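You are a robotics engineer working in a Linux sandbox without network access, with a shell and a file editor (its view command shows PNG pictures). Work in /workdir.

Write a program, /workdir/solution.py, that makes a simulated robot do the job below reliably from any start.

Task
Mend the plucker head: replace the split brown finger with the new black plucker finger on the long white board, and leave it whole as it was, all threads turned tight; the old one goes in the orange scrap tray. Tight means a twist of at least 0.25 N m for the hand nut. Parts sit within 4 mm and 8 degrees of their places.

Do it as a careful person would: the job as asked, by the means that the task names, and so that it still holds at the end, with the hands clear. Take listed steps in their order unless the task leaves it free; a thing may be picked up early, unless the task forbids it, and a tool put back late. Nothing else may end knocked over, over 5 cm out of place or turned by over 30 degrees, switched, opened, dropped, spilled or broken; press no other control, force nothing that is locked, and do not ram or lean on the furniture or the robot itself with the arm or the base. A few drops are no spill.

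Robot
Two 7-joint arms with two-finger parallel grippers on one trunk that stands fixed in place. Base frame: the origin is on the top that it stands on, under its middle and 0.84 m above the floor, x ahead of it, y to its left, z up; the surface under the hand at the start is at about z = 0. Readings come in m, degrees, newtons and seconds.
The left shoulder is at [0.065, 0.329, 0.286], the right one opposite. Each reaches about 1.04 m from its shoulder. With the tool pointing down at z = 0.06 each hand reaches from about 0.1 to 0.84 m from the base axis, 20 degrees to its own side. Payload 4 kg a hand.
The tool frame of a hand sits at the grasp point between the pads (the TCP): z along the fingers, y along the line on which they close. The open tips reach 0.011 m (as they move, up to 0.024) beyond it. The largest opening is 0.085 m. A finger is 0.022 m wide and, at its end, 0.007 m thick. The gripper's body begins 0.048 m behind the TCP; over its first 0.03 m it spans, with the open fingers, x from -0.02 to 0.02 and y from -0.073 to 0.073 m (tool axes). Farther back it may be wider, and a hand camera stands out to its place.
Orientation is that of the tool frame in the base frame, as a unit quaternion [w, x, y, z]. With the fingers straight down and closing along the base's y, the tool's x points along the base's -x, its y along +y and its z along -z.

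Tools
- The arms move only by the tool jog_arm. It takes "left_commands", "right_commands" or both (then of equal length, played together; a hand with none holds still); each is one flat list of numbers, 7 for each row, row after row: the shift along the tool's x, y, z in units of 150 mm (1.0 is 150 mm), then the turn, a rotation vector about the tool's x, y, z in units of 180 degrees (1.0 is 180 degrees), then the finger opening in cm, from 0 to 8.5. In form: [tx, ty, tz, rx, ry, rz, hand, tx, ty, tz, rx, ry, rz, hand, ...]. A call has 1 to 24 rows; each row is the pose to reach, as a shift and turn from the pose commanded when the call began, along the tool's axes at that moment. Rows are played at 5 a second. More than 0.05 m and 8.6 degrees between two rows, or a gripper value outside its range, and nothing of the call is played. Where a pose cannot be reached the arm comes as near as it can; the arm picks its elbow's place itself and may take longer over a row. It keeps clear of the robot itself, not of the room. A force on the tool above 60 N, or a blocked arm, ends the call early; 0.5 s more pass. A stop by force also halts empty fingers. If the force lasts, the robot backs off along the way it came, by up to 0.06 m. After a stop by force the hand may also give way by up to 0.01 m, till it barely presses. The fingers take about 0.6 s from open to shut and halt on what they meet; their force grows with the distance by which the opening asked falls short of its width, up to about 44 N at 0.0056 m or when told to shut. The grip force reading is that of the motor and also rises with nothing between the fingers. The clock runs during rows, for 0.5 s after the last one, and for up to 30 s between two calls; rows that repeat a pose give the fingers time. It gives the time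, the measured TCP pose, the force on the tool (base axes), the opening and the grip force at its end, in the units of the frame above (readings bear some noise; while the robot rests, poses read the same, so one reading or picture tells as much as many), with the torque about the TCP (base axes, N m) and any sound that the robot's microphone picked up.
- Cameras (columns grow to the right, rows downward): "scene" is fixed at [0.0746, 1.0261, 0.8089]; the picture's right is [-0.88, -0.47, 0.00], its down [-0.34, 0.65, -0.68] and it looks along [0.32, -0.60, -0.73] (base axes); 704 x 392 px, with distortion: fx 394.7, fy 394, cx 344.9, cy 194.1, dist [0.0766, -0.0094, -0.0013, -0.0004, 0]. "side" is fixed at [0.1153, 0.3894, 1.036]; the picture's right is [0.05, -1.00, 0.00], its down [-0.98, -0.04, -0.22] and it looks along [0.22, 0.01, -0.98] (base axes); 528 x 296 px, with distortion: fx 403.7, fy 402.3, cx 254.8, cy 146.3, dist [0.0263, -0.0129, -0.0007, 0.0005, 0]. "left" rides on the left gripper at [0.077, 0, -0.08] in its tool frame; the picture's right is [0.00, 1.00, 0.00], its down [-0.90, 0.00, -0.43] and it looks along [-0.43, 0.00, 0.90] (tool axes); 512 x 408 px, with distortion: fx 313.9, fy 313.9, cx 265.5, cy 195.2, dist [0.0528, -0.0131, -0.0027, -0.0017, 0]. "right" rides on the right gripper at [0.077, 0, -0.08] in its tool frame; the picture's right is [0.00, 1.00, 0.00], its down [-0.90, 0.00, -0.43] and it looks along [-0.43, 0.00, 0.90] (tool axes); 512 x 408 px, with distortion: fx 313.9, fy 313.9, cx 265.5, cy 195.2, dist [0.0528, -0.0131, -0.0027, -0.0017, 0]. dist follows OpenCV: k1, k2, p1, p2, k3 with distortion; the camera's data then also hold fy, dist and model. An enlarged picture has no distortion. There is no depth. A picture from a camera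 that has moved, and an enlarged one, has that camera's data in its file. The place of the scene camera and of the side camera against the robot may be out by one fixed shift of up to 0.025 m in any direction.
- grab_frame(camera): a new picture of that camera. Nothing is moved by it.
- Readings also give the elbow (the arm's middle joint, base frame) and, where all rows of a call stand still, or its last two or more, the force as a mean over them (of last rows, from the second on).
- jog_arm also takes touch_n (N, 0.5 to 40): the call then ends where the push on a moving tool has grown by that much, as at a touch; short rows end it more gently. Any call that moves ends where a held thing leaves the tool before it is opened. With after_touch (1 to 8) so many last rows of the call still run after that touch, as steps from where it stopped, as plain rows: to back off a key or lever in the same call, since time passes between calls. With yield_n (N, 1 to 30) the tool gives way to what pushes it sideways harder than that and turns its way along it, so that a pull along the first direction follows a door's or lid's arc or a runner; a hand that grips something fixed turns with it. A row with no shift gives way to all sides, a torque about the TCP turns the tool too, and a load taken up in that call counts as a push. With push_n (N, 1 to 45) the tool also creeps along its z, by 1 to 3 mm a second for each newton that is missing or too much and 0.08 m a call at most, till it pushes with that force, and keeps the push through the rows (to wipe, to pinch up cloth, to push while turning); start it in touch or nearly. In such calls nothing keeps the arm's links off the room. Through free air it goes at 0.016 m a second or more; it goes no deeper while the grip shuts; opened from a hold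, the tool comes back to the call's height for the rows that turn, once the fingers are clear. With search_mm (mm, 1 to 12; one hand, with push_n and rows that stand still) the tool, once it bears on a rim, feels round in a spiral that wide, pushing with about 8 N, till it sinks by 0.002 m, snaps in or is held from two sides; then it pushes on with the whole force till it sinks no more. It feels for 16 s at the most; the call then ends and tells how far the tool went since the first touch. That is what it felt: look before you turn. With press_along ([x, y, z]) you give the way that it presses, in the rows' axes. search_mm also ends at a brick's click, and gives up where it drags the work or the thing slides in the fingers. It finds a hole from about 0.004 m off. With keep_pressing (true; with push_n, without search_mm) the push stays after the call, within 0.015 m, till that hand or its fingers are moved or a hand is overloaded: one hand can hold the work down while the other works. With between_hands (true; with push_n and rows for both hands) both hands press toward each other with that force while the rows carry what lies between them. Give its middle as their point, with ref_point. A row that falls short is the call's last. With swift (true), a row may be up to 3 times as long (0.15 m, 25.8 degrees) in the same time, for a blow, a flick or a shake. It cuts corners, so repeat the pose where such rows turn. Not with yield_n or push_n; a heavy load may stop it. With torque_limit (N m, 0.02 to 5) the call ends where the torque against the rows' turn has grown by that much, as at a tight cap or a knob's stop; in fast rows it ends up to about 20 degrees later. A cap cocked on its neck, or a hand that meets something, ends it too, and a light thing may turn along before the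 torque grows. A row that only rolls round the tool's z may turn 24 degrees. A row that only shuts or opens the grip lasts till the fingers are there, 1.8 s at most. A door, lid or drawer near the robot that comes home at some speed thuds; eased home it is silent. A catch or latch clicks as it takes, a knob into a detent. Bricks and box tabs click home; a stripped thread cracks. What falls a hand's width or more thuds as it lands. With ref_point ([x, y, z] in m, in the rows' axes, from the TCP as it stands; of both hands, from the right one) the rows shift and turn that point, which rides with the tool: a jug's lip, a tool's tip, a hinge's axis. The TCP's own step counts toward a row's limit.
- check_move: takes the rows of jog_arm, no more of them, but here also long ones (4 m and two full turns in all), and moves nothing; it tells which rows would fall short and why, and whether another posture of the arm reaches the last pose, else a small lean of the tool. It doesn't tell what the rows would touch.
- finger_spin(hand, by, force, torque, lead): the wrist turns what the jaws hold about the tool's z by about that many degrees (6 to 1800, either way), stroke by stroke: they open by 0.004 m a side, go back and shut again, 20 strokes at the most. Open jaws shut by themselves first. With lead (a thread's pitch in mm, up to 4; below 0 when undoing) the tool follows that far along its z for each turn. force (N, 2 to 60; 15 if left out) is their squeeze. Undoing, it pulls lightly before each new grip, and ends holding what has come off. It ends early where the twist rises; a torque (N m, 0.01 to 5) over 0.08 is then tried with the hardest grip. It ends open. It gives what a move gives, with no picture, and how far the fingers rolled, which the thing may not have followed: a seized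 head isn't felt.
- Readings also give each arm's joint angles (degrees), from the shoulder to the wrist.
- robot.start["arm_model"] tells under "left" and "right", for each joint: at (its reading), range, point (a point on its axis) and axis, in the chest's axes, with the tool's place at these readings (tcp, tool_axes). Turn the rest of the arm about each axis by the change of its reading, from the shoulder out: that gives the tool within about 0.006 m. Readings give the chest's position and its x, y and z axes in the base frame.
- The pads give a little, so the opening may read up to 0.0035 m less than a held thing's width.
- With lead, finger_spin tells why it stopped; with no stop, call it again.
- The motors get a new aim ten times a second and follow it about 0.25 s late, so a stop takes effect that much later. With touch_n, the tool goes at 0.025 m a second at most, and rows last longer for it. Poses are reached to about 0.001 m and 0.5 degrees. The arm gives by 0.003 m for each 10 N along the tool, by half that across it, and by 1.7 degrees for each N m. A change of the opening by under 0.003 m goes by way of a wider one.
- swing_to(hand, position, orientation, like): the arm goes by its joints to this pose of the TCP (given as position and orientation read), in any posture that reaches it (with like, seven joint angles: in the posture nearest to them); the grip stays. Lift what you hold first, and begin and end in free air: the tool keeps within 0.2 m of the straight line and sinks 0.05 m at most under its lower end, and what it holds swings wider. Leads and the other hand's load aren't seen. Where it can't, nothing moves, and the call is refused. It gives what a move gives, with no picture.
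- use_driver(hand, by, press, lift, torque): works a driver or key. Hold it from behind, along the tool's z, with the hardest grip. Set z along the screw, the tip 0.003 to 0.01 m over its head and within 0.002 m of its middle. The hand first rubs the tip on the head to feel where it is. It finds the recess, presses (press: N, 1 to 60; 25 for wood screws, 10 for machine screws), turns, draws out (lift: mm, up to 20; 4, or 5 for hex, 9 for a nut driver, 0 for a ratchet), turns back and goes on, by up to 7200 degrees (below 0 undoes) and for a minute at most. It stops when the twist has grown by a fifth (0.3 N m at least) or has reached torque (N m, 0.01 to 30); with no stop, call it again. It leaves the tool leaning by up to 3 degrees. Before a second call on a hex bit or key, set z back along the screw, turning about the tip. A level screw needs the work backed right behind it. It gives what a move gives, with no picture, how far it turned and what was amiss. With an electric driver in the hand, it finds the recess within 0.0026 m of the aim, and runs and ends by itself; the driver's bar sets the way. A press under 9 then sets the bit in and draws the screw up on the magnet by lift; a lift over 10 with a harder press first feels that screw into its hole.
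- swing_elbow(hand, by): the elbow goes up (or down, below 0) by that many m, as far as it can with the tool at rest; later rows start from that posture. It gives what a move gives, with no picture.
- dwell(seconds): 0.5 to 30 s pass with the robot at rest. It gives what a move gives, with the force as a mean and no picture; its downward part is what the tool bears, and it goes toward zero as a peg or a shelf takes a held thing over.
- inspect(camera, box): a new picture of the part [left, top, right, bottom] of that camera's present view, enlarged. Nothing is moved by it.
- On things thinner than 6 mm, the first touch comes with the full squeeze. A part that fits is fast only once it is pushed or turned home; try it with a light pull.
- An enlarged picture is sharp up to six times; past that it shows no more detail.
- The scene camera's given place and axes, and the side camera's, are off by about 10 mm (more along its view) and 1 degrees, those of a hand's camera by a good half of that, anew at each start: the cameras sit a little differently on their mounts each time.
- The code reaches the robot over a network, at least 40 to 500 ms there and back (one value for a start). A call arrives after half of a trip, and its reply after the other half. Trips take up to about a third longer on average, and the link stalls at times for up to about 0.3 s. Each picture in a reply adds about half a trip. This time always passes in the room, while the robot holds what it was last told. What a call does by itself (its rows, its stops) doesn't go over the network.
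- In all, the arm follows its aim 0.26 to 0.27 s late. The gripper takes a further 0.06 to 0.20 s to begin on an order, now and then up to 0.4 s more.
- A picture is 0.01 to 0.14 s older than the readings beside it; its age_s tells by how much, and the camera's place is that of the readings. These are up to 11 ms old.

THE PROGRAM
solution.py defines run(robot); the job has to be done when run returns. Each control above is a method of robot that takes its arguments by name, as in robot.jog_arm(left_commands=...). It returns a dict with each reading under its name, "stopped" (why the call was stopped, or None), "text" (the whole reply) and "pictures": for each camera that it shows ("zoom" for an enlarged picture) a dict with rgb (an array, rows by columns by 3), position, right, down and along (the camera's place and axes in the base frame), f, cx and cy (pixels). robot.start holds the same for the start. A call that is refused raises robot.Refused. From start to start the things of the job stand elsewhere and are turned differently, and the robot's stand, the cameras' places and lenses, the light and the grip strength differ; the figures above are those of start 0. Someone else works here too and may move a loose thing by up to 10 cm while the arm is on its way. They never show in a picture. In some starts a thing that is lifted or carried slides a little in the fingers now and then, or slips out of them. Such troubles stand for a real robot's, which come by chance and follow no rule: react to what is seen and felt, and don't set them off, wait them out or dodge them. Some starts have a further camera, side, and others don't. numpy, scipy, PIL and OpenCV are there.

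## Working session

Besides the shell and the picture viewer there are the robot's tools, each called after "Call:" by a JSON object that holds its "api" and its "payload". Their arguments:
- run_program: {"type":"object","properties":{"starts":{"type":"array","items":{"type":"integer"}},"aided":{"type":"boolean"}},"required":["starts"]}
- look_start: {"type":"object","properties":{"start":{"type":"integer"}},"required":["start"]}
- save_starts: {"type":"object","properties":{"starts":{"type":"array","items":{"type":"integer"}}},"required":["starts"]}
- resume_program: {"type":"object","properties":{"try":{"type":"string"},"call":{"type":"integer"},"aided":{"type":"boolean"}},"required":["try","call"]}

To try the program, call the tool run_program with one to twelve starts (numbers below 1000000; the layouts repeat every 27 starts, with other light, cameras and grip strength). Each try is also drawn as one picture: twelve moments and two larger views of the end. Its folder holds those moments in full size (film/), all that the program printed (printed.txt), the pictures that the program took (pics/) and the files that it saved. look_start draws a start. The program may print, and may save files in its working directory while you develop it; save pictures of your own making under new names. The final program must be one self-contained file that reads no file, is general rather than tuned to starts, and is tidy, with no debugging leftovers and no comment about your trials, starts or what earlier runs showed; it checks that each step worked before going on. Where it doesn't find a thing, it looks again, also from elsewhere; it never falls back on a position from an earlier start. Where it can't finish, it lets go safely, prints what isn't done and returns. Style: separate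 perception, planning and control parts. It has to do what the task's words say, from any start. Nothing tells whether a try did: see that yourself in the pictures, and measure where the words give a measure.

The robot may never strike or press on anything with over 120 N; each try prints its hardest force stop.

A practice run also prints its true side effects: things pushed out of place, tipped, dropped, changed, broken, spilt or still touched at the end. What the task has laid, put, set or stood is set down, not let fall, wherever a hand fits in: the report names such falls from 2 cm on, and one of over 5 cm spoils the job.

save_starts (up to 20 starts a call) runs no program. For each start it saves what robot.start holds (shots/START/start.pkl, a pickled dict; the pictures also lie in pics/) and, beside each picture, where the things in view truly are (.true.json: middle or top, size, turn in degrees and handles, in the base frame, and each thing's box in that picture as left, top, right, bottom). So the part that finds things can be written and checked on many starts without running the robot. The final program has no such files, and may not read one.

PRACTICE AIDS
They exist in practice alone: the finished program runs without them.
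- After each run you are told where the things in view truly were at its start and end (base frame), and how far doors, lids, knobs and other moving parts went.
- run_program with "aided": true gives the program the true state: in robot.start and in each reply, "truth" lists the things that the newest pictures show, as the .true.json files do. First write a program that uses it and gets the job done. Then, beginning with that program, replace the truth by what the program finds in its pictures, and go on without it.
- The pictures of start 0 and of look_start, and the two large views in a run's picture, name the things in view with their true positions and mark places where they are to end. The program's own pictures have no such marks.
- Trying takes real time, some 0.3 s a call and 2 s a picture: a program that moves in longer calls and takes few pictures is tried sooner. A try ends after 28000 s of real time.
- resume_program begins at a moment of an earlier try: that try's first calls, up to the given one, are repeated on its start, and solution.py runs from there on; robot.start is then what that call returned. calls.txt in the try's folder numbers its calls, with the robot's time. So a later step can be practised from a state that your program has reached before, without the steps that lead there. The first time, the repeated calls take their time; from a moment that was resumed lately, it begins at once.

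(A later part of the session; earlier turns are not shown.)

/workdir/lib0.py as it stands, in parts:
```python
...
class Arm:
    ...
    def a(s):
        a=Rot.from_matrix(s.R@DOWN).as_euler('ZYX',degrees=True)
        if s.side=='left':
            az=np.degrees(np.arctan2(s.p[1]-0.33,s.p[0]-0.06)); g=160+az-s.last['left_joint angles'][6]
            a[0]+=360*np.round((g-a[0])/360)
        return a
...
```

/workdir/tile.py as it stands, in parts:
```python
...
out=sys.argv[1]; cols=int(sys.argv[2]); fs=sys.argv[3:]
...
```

View /workdir/tmp/a.png

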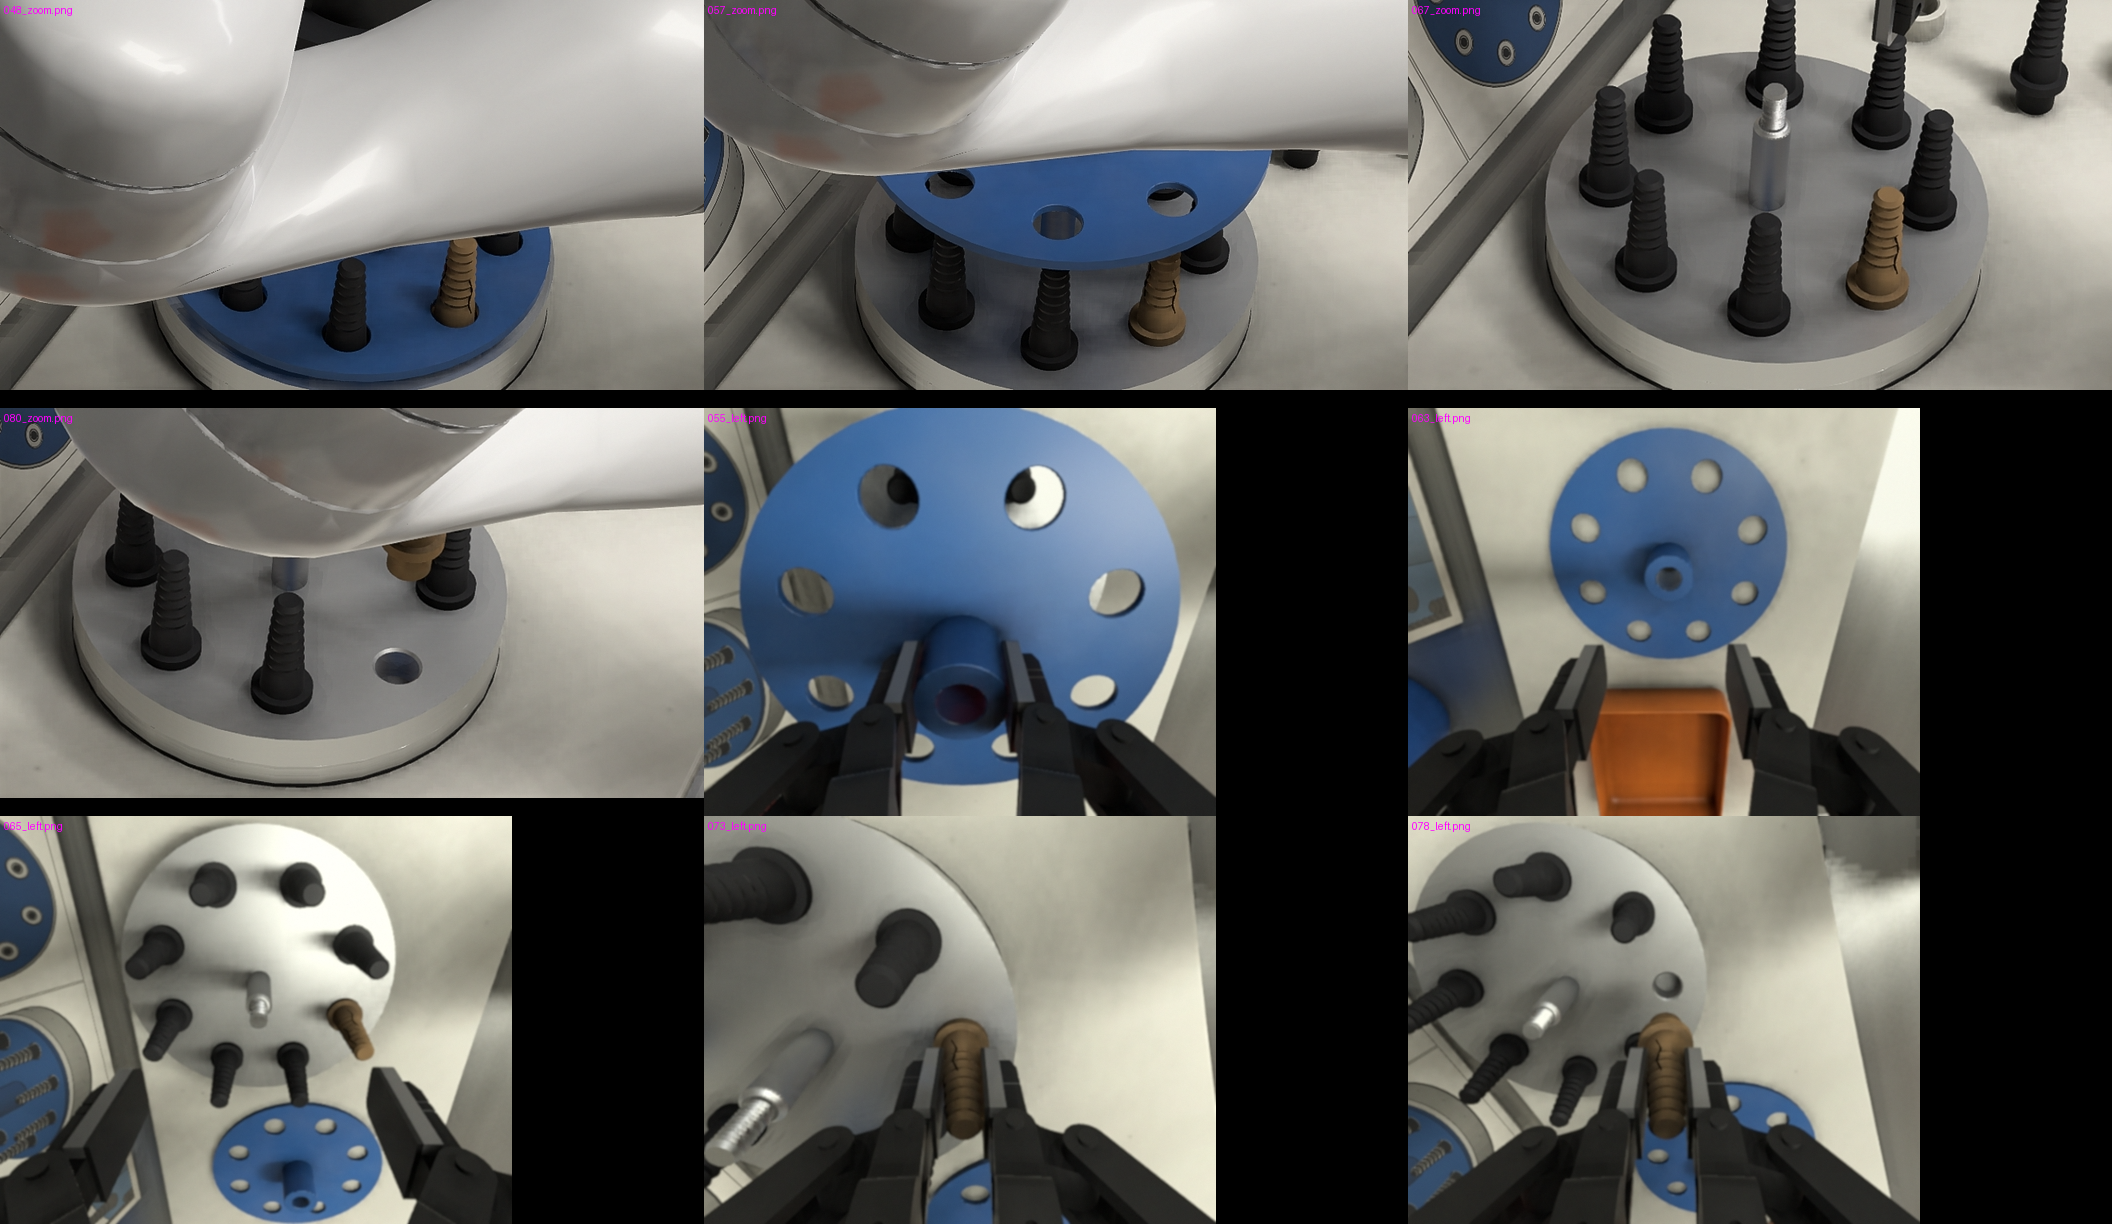

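```bash
cd /workdir && ls && cat lib0.py && cat kin.py && cat ex.py && ls runs
```

```text
ex.py
kin.py
lib0.py
mont.py
ov.py
pics
runs
shots
solution.py
start0
summ.py
tile.py
tmp
import numpy as np, cv2, pickle, time
from scipy.spatial.transform import Rotation as Rot
DOWN=np.array([[-1.,0,0],[0,1,0],[0,0,-1]])
T0=time.time()
def rot(a): return Rot.from_euler('ZYX',a,degrees=True).as_matrix()@DOWN
class Arm:
    def __init__(s,robot,side):
        s.robot=robot; s.side=side; s.last=robot.start; s.grip=min(8.5,robot.start[side+'_gripper_width']*100)
    @property
    def p(s): return np.array(s.last[s.side+'_position'])
    @property
    def R(s):
        w,x,y,z=s.last[s.side+'_orientation']; return Rot.from_quat([x,y,z,w]).as_matrix()
    @property
    def a(s):
        a=Rot.from_matrix(s.R@DOWN).as_euler('ZYX',degrees=True)
        if s.side=='left':
            az=np.degrees(np.arctan2(s.p[1]-0.33,s.p[0]-0.06)); g=160+az-s.last['left_joint angles'][6]
            a[0]+=360*np.round((g-a[0])/360)
        return a
    @property
    def F(s): return np.array(s.last[s.side+'_ft_force'])
    def row(s,p,a,g):
        return [*(s.R.T@(np.array(p)-s.p)/0.15),*(Rot.from_matrix(s.R.T@rot(a)).as_rotvec(degrees=True)/180),g]
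    def jog(s,rows,**kw):
        s.last=s.robot.jog_arm(**{s.side+'_commands':[float(v) for r in rows for v in r]},**kw); s.grip=rows[-1][6]
        return s.last
    def go(s,p,yaw=None,pitch=0,step=0.04,turn=7.5,grip=None,quiet=False,**kw):
        p=np.array(p,float); a1=np.array([s.a[0] if yaw is None else yaw,pitch,0.]); g=s.grip if grip is None else grip
        for _ in range(5):
            p0,a0=s.p,s.a
            n=int(max(1,np.ceil(np.linalg.norm(p-p0)/step),np.ceil(np.linalg.norm(a1-a0)/turn)))
            rows=[s.row(p0+(p-p0)*k/n,a0+(a1-a0)*k/n,g) for k in range(1,min(n,22)+1)]
            r=s.jog(rows,**kw)
            if n<=22 or r['stopped']: break
        if not quiet: s.log('go',np.round(p,4),a1[:2].round(1))
        if not r['stopped'] and not kw and np.linalg.norm(s.p-p)>0.008: print(r['text']); raise RuntimeError('short')
        return r
    def fine(s,p,yaw=None,pitch=0,**kw):
        s.go(p,yaw,pitch,**kw)
        for _ in range(2):
            if np.linalg.norm(s.p-p)<0.0003: break
            s.go(p,yaw,pitch)
    def hand(s,w,n=1):
        r=s.jog([[0,0,0,0,0,0,w]]*n); s.log('hand',w); return r
    def log(s,*a):
        r=s.last; k=s.side
        print(*a,'| t',r['t'],'rt',int(time.time()-T0),'p',r[k+'_position'],'a',s.a.round(1),'F',r.get(k+'_mean force',r[k+'_ft_force']),'M',r[k+'_moment'],'w',r[k+'_gripper_width'],'gf',r[k+'_finger_force'],'J',[int(j) for j in r.get(k+'_joint angles')],(r['stopped'] or '')[:70], extra(r))
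def extra(r): return r['text'].split('chest axes')[-1].split('\n',1)[1].replace('\n',' / ') if '\n' in r['text'].split('chest axes')[-1] else ''
def save(name,obj): pickle.dump(obj,open(name+'.pkl','wb'))
def project(pic,P):
    d=np.array(P)-pic['position']; z=d@pic['along']
    return np.array([pic['cx']+pic['f']*(d@pic['right'])/z, pic['cy']+pic.get('fy',pic['f'])*(d@pic['down'])/z])
def zoom(robot,cam,P,half,pic=None):
    pic=pic or (robot.grab_frame(camera=cam)['pictures'][cam])
    u,v=project(pic,P); h,w=pic['rgb'].shape[:2]
    hv=half*h/w
    u=np.clip(u,half,w-half); v=np.clip(v,hv,h-hv)
    return robot.inspect(camera=cam,box=[int(u-half),int(v-hv),int(u+half),int(v+hv)])['pictures']['zoom']
def truth(r,names=None):
    for t in r['truth']:
        if names is None or any(n in t['name'] for n in names): print('   T',t['name'],t.get('centre'),t.get('yaw'),t.get('tilt'))
from scipy.optimize import least_squares
class Kin:
    def __init__(s,start,side):
        m=start['arm_model'][side]; c=np.array(start['chest position'])
        s.at=np.array(m['at']); s.pt=np.array(m['point'])+c; s.ax=np.array(m['axis']); s.ax/=np.linalg.norm(s.ax,axis=1)[:,None]
        s.tcp=np.array(m['tcp'])+c; s.R0=np.array(m['tool_axes']).T; s.range=np.array(m['range'])
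    def fk(s,q):
        R=np.eye(3); t=np.zeros(3); pts=[]; axs=[]
        for i in range(7):
            pts.append(R@s.pt[i]+t); axs.append(R@s.ax[i])
            Q=Rot.from_rotvec(s.ax[i]*np.radians(q[i]-s.at[i])).as_matrix()
            t=t+R@(s.pt[i]-Q@s.pt[i]); R=R@Q
        return R@s.tcp+t,R@s.R0,np.array(pts),np.array(axs)
    def ik(s,p,R,q0,w=(0,0,1,0,0,0,0)):
        q0=np.array(q0,float); w=np.array(w)+0.01
        def f(q):
            P,Q,_,_=s.fk(q)
            return np.r_[(P-p)*1000,Rot.from_matrix(Q@R.T).as_rotvec(degrees=True)*5,(q-q0)*w*0.02]
        return least_squares(f,q0).x
np.set_printoptions(suppress=True,precision=3)
def spare_of(r):
    c=[t for t in r['truth'] if t['name']=='black plucker finger' and (np.hypot(t['centre'][0]-0.37,t['centre'][1]-0.33)>0.08 or t['centre'][2]>0.07)]
    return c[0] if c else None
def run(robot):
    import io,contextlib
    L=Arm(robot,'left'); Rr=Arm(robot,'right'); K=Kin(robot.start,'left')
    out=[]
    def shot(tag,P=None,half=None):
        g=robot.grab_frame(camera='left'); pic=g['pictures']['left']
        d=dict(tag=tag,pic=pic,truth=g['truth'],p=L.p,R=L.R)
        if P is not None: d['zoom']=zoom(robot,'left',P,half,pic)
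        out.append(d); return g
    def rel(g,tag):
        t=spare_of(g)
        print('##',tag,'t',L.last['t'],'w',L.last['left_gripper_width'],None if t is None else (t['centre'],'tilt',t['tilt'],'yaw',t['yaw'],'rel',(L.R.T@(np.array(t['centre'])-L.p)*1000).round(1)),L.last['stopped'],extra(L.last))
    Rr.go([0.30,-0.2,0.34],quiet=True)
    p=np.array([0.32,0.40,0.24]); R=rot([90,0,0]); q=K.ik(p,R,[-15,0,0,120,0,60,105])
    x,y,z,w=Rot.from_matrix(R).as_quat()
    try:
        L.last=robot.swing_to(hand='left',position=list(p),orientation=[w,x,y,z],like=[float(a) for a in q]); L.log('swing')
    except robot.Refused as e: print('refused',e); return
    shot('cal')
    for p,yaw,pitch in (([0.36,0.33,0.20],90,0),([0.35,0.33,0.17],135,-12),([0.34,0.33,0.20],180,0),([0.36,0.35,0.17],250,-10)):
        L.go(p,yaw,pitch,quiet=True); g=shot('cal')
    L.go([0.30,0.33,0.28],180,quiet=True); g=shot('survey'); rel(g,'survey')
    t=spare_of(g) or spare_of(robot.start)
    for k in range(3):
        c=np.array(t['centre']); az=np.degrees(np.arctan2(c[1]-0.33,c[0]-0.06)); r=np.hypot(c[1]-0.33,c[0]-0.06)
        pitch=0 if c[0]<0.37 else np.degrees(np.arcsin((c[0]-0.365)/0.31/np.cos(np.radians(az))))
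        if r<0.25: pitch=-np.degrees(np.arcsin((0.255-r)/0.31))
        yaw=180+az; zt=rot([yaw,pitch,0])[:,2]; G=c+[0,0,-0.008]-0.024*zt
        L.go(G+[0,0,0.09],yaw,pitch,grip=4,quiet=True); g=shot('pre',c,90); rel(g,'pre')
        t2=spare_of(g) or t
        if np.linalg.norm(np.array(t2['centre'])-c)<0.003: break
        t=t2
    L.go(G,yaw,pitch,step=0.02,quiet=True); rel(shot('at'),'at')
    L.jog([[0,0,0,0,0,0,0]]); rel(shot('shut'),'shut')
    L.go(G+[0,0,0.03],yaw,pitch,step=0.02,quiet=True); rel(shot('held',L.p+0.02*L.R[:,2],70),'lift')
    L.go(G+[0,0,0.09],yaw,pitch,step=0.02,quiet=True); rel(shot('held'),'lift2')
    for k in range(4):
        P=[0.33,0.50,0.155] if k%2==0 else [0.33,0.2,0.155]
        L.go(P,270,pitch,quiet=True); rel(shot('held',L.p+0.02*L.R[:,2],70),'carry')
    save('out',out)
003_start0
004_start0
005_start0
006_start0
007_start0
008_start0
009_start1
009_start5
010_start0
010_start1
010_start13
010_start2
010_start3
010_start5
010_start7
010_start9
```

View /workdir/start0/pics/000_scene.png

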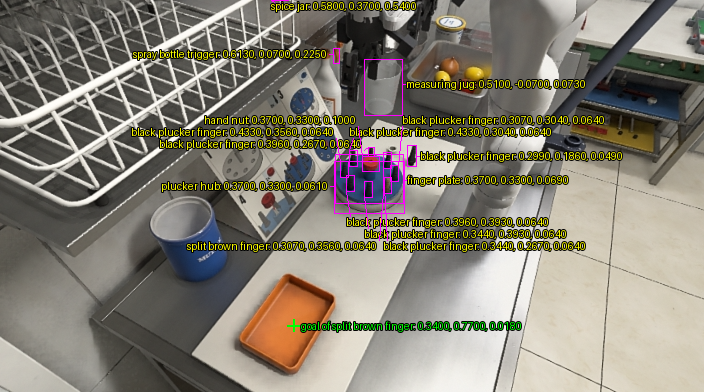

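```bash
cd /workdir && cat > tmp/m1.py <<'E'
import pickle,numpy as np,cv2,sys
rows=[]
for s in (0,1,3,9):
    o=pickle.load(open(f'runs/010_start{s}/out.pkl','rb'))
    print(s,[d['tag'] for d in o])
    ims=[d['pic']['rgb'] for d in o if d['tag'] in('cal',)][:4]
    rows.append(np.hstack(ims))
im=np.vstack(rows)
cv2.imwrite('tmp/a.png',im[:,:,::-1])
print(o[0]['pic'].keys(), {k:v for k,v in o[0]['pic'].items() if k!='rgb'})
for t in o[0]['truth']: print(t)
E
python3 tmp/m1.py; cat tile.py
```

```text
0 ['cal', 'cal', 'cal', 'cal', 'cal', 'survey', 'pre', 'at', 'shut', 'held', 'held', 'held', 'held', 'held', 'held']
1 ['cal', 'cal', 'cal', 'cal', 'cal', 'survey', 'pre', 'at', 'shut', 'held', 'held', 'held', 'held', 'held', 'held']
3 ['cal', 'cal', 'cal', 'cal', 'cal', 'survey', 'pre', 'at', 'shut', 'held', 'held', 'held', 'held', 'held', 'held']
9 ['cal', 'cal', 'cal', 'cal', 'cal', 'survey', 'pre', 'at', 'shut', 'held', 'held', 'held', 'held', 'held', 'held']
dict_keys(['position', 'right', 'down', 'along', 'f', 'cx', 'cy', 'fy', 'dist', 'model', 'age_s', 'rgb']) {'position': array([0.3193, 0.323 , 0.3202]), 'right': array([-1.    , -0.0031,  0.0013]), 'down': array([-0.0022,  0.9017,  0.4324]), 'along': array([-0.0025,  0.4324, -0.9017]), 'f': 313.9, 'cx': 265.5, 'cy': 195.2, 'fy': 313.9, 'dist': array([ 0.0528, -0.0131, -0.0027, -0.0017,  0.    ]), 'model': 'radial', 'age_s': 0.016}
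{'name': 'black plucker finger', 'centre': [0.396, 0.267, 0.064], 'size': [0.026, 0.026, 0.07], 'yaw': -90.0, 'tilt': 0, 'foot_top_z': [0.029, 0.099]}
{'name': 'black plucker finger', 'centre': [0.433, 0.304, 0.064], 'size': [0.026, 0.026, 0.07], 'yaw': -90.0, 'tilt': 0, 'foot_top_z': [0.029, 0.099]}
{'name': 'black plucker finger', 'centre': [0.433, 0.356, 0.064], 'size': [0.026, 0.026, 0.07], 'yaw': -90.0, 'tilt': 0, 'foot_top_z': [0.029, 0.099]}
{'name': 'black plucker finger', 'centre': [0.396, 0.393, 0.064], 'size': [0.026, 0.026, 0.07], 'yaw': -90.0, 'tilt': 0, 'foot_top_z': [0.029, 0.099]}
{'name': 'black plucker finger', 'centre': [0.344, 0.393, 0.064], 'size': [0.026, 0.026, 0.07], 'yaw': -90.0, 'tilt': 0, 'foot_top_z': [0.029, 0.099]}
{'name': 'black plucker finger', 'centre': [0.286, 0.132, 0.049], 'size': [0.026, 0.026, 0.07], 'yaw': -159.0, 'tilt': 0, 'foot_top_z': [0.014, 0.084]}
{'name': 'black plucker finger', 'centre': [0.307, 0.304, 0.064], 'size': [0.026, 0.026, 0.07], 'yaw': -90.0, 'tilt': 0, 'foot_top_z': [0.029, 0.099]}
{'name': 'black plucker finger', 'centre': [0.344, 0.267, 0.064], 'size': [0.026, 0.026, 0.07], 'yaw': -90.0, 'tilt': 0, 'foot_top_z': [0.029, 0.099]}
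{'name': 'finger plate', 'centre': [0.37, 0.33, 0.069], 'size': [0.184, 0.184, 0.04], 'yaw': -90.0, 'tilt': 0, 'foot_top_z': [0.049, 0.089]}
{'name': 'hand nut', 'centre': [0.37, 0.33, 0.1], 'size': [0.042, 0.04, 0.022], 'yaw': -90.0, 'tilt': 0, 'foot_top_z': [0.089, 0.111]}
{'name': 'split brown finger', 'centre': [0.307, 0.356, 0.064], 'size': [0.026, 0.026, 0.07], 'yaw': -90.0, 'tilt': 0, 'foot_top_z': [0.029, 0.099]}
{'name': 'plucker scrap', 'top': [0.34, 0.77, 0.018], 'size': [0.164, 0.124], 'yaw': -90.0}
{'name': 'plucker hub', 'centre': [0.37, 0.33, 0.061], 'size': [0.19, 0.19, 0.093], 'yaw': -90.0, 'tilt': 0, 'foot_top_z': [0.014, 0.107]}
{'name': 'long white board', 'centre': [0.33, 0.47, 0.014], 'size': [0.88, 0.3, 0.028], 'yaw': -90.0, 'tilt': 0, 'foot_top_z': [0.0, 0.028]}
{'name': 'plucker head leaflet', 'centre': [0.602, 0.415, 0.133], 'size': [0.42, 0.193, 0.265], 'yaw': -89.0, 'tilt': 0, 'foot_top_z': [0.0, 0.265]}
{'name': 'steel pan', 'centre': [0.32, -0.27, 0.05], 'size': [0.325, 0.265, 0.1], 'yaw': -90.0, 'tilt': 0, 'foot_top_z': [0.0, 0.1]}
import sys
from PIL import Image, ImageDraw
out=sys.argv[1]; cols=int(sys.argv[2]); fs=sys.argv[3:]
ims=[Image.open(f).convert('RGB') for f in fs]
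w,h=max(i.size[0] for i in ims),max(i.size[1] for i in ims)
M=Image.new('RGB',(w*cols,h*((len(ims)+cols-1)//cols)))
for i,(im,f) in enumerate(zip(ims,fs)):
    ImageDraw.Draw(im).text((4,4),f.split('/')[-1],fill=(255,0,255)); M.paste(im,((i%cols)*w,(i//cols)*h))
M.save(out); print(M.size)
```

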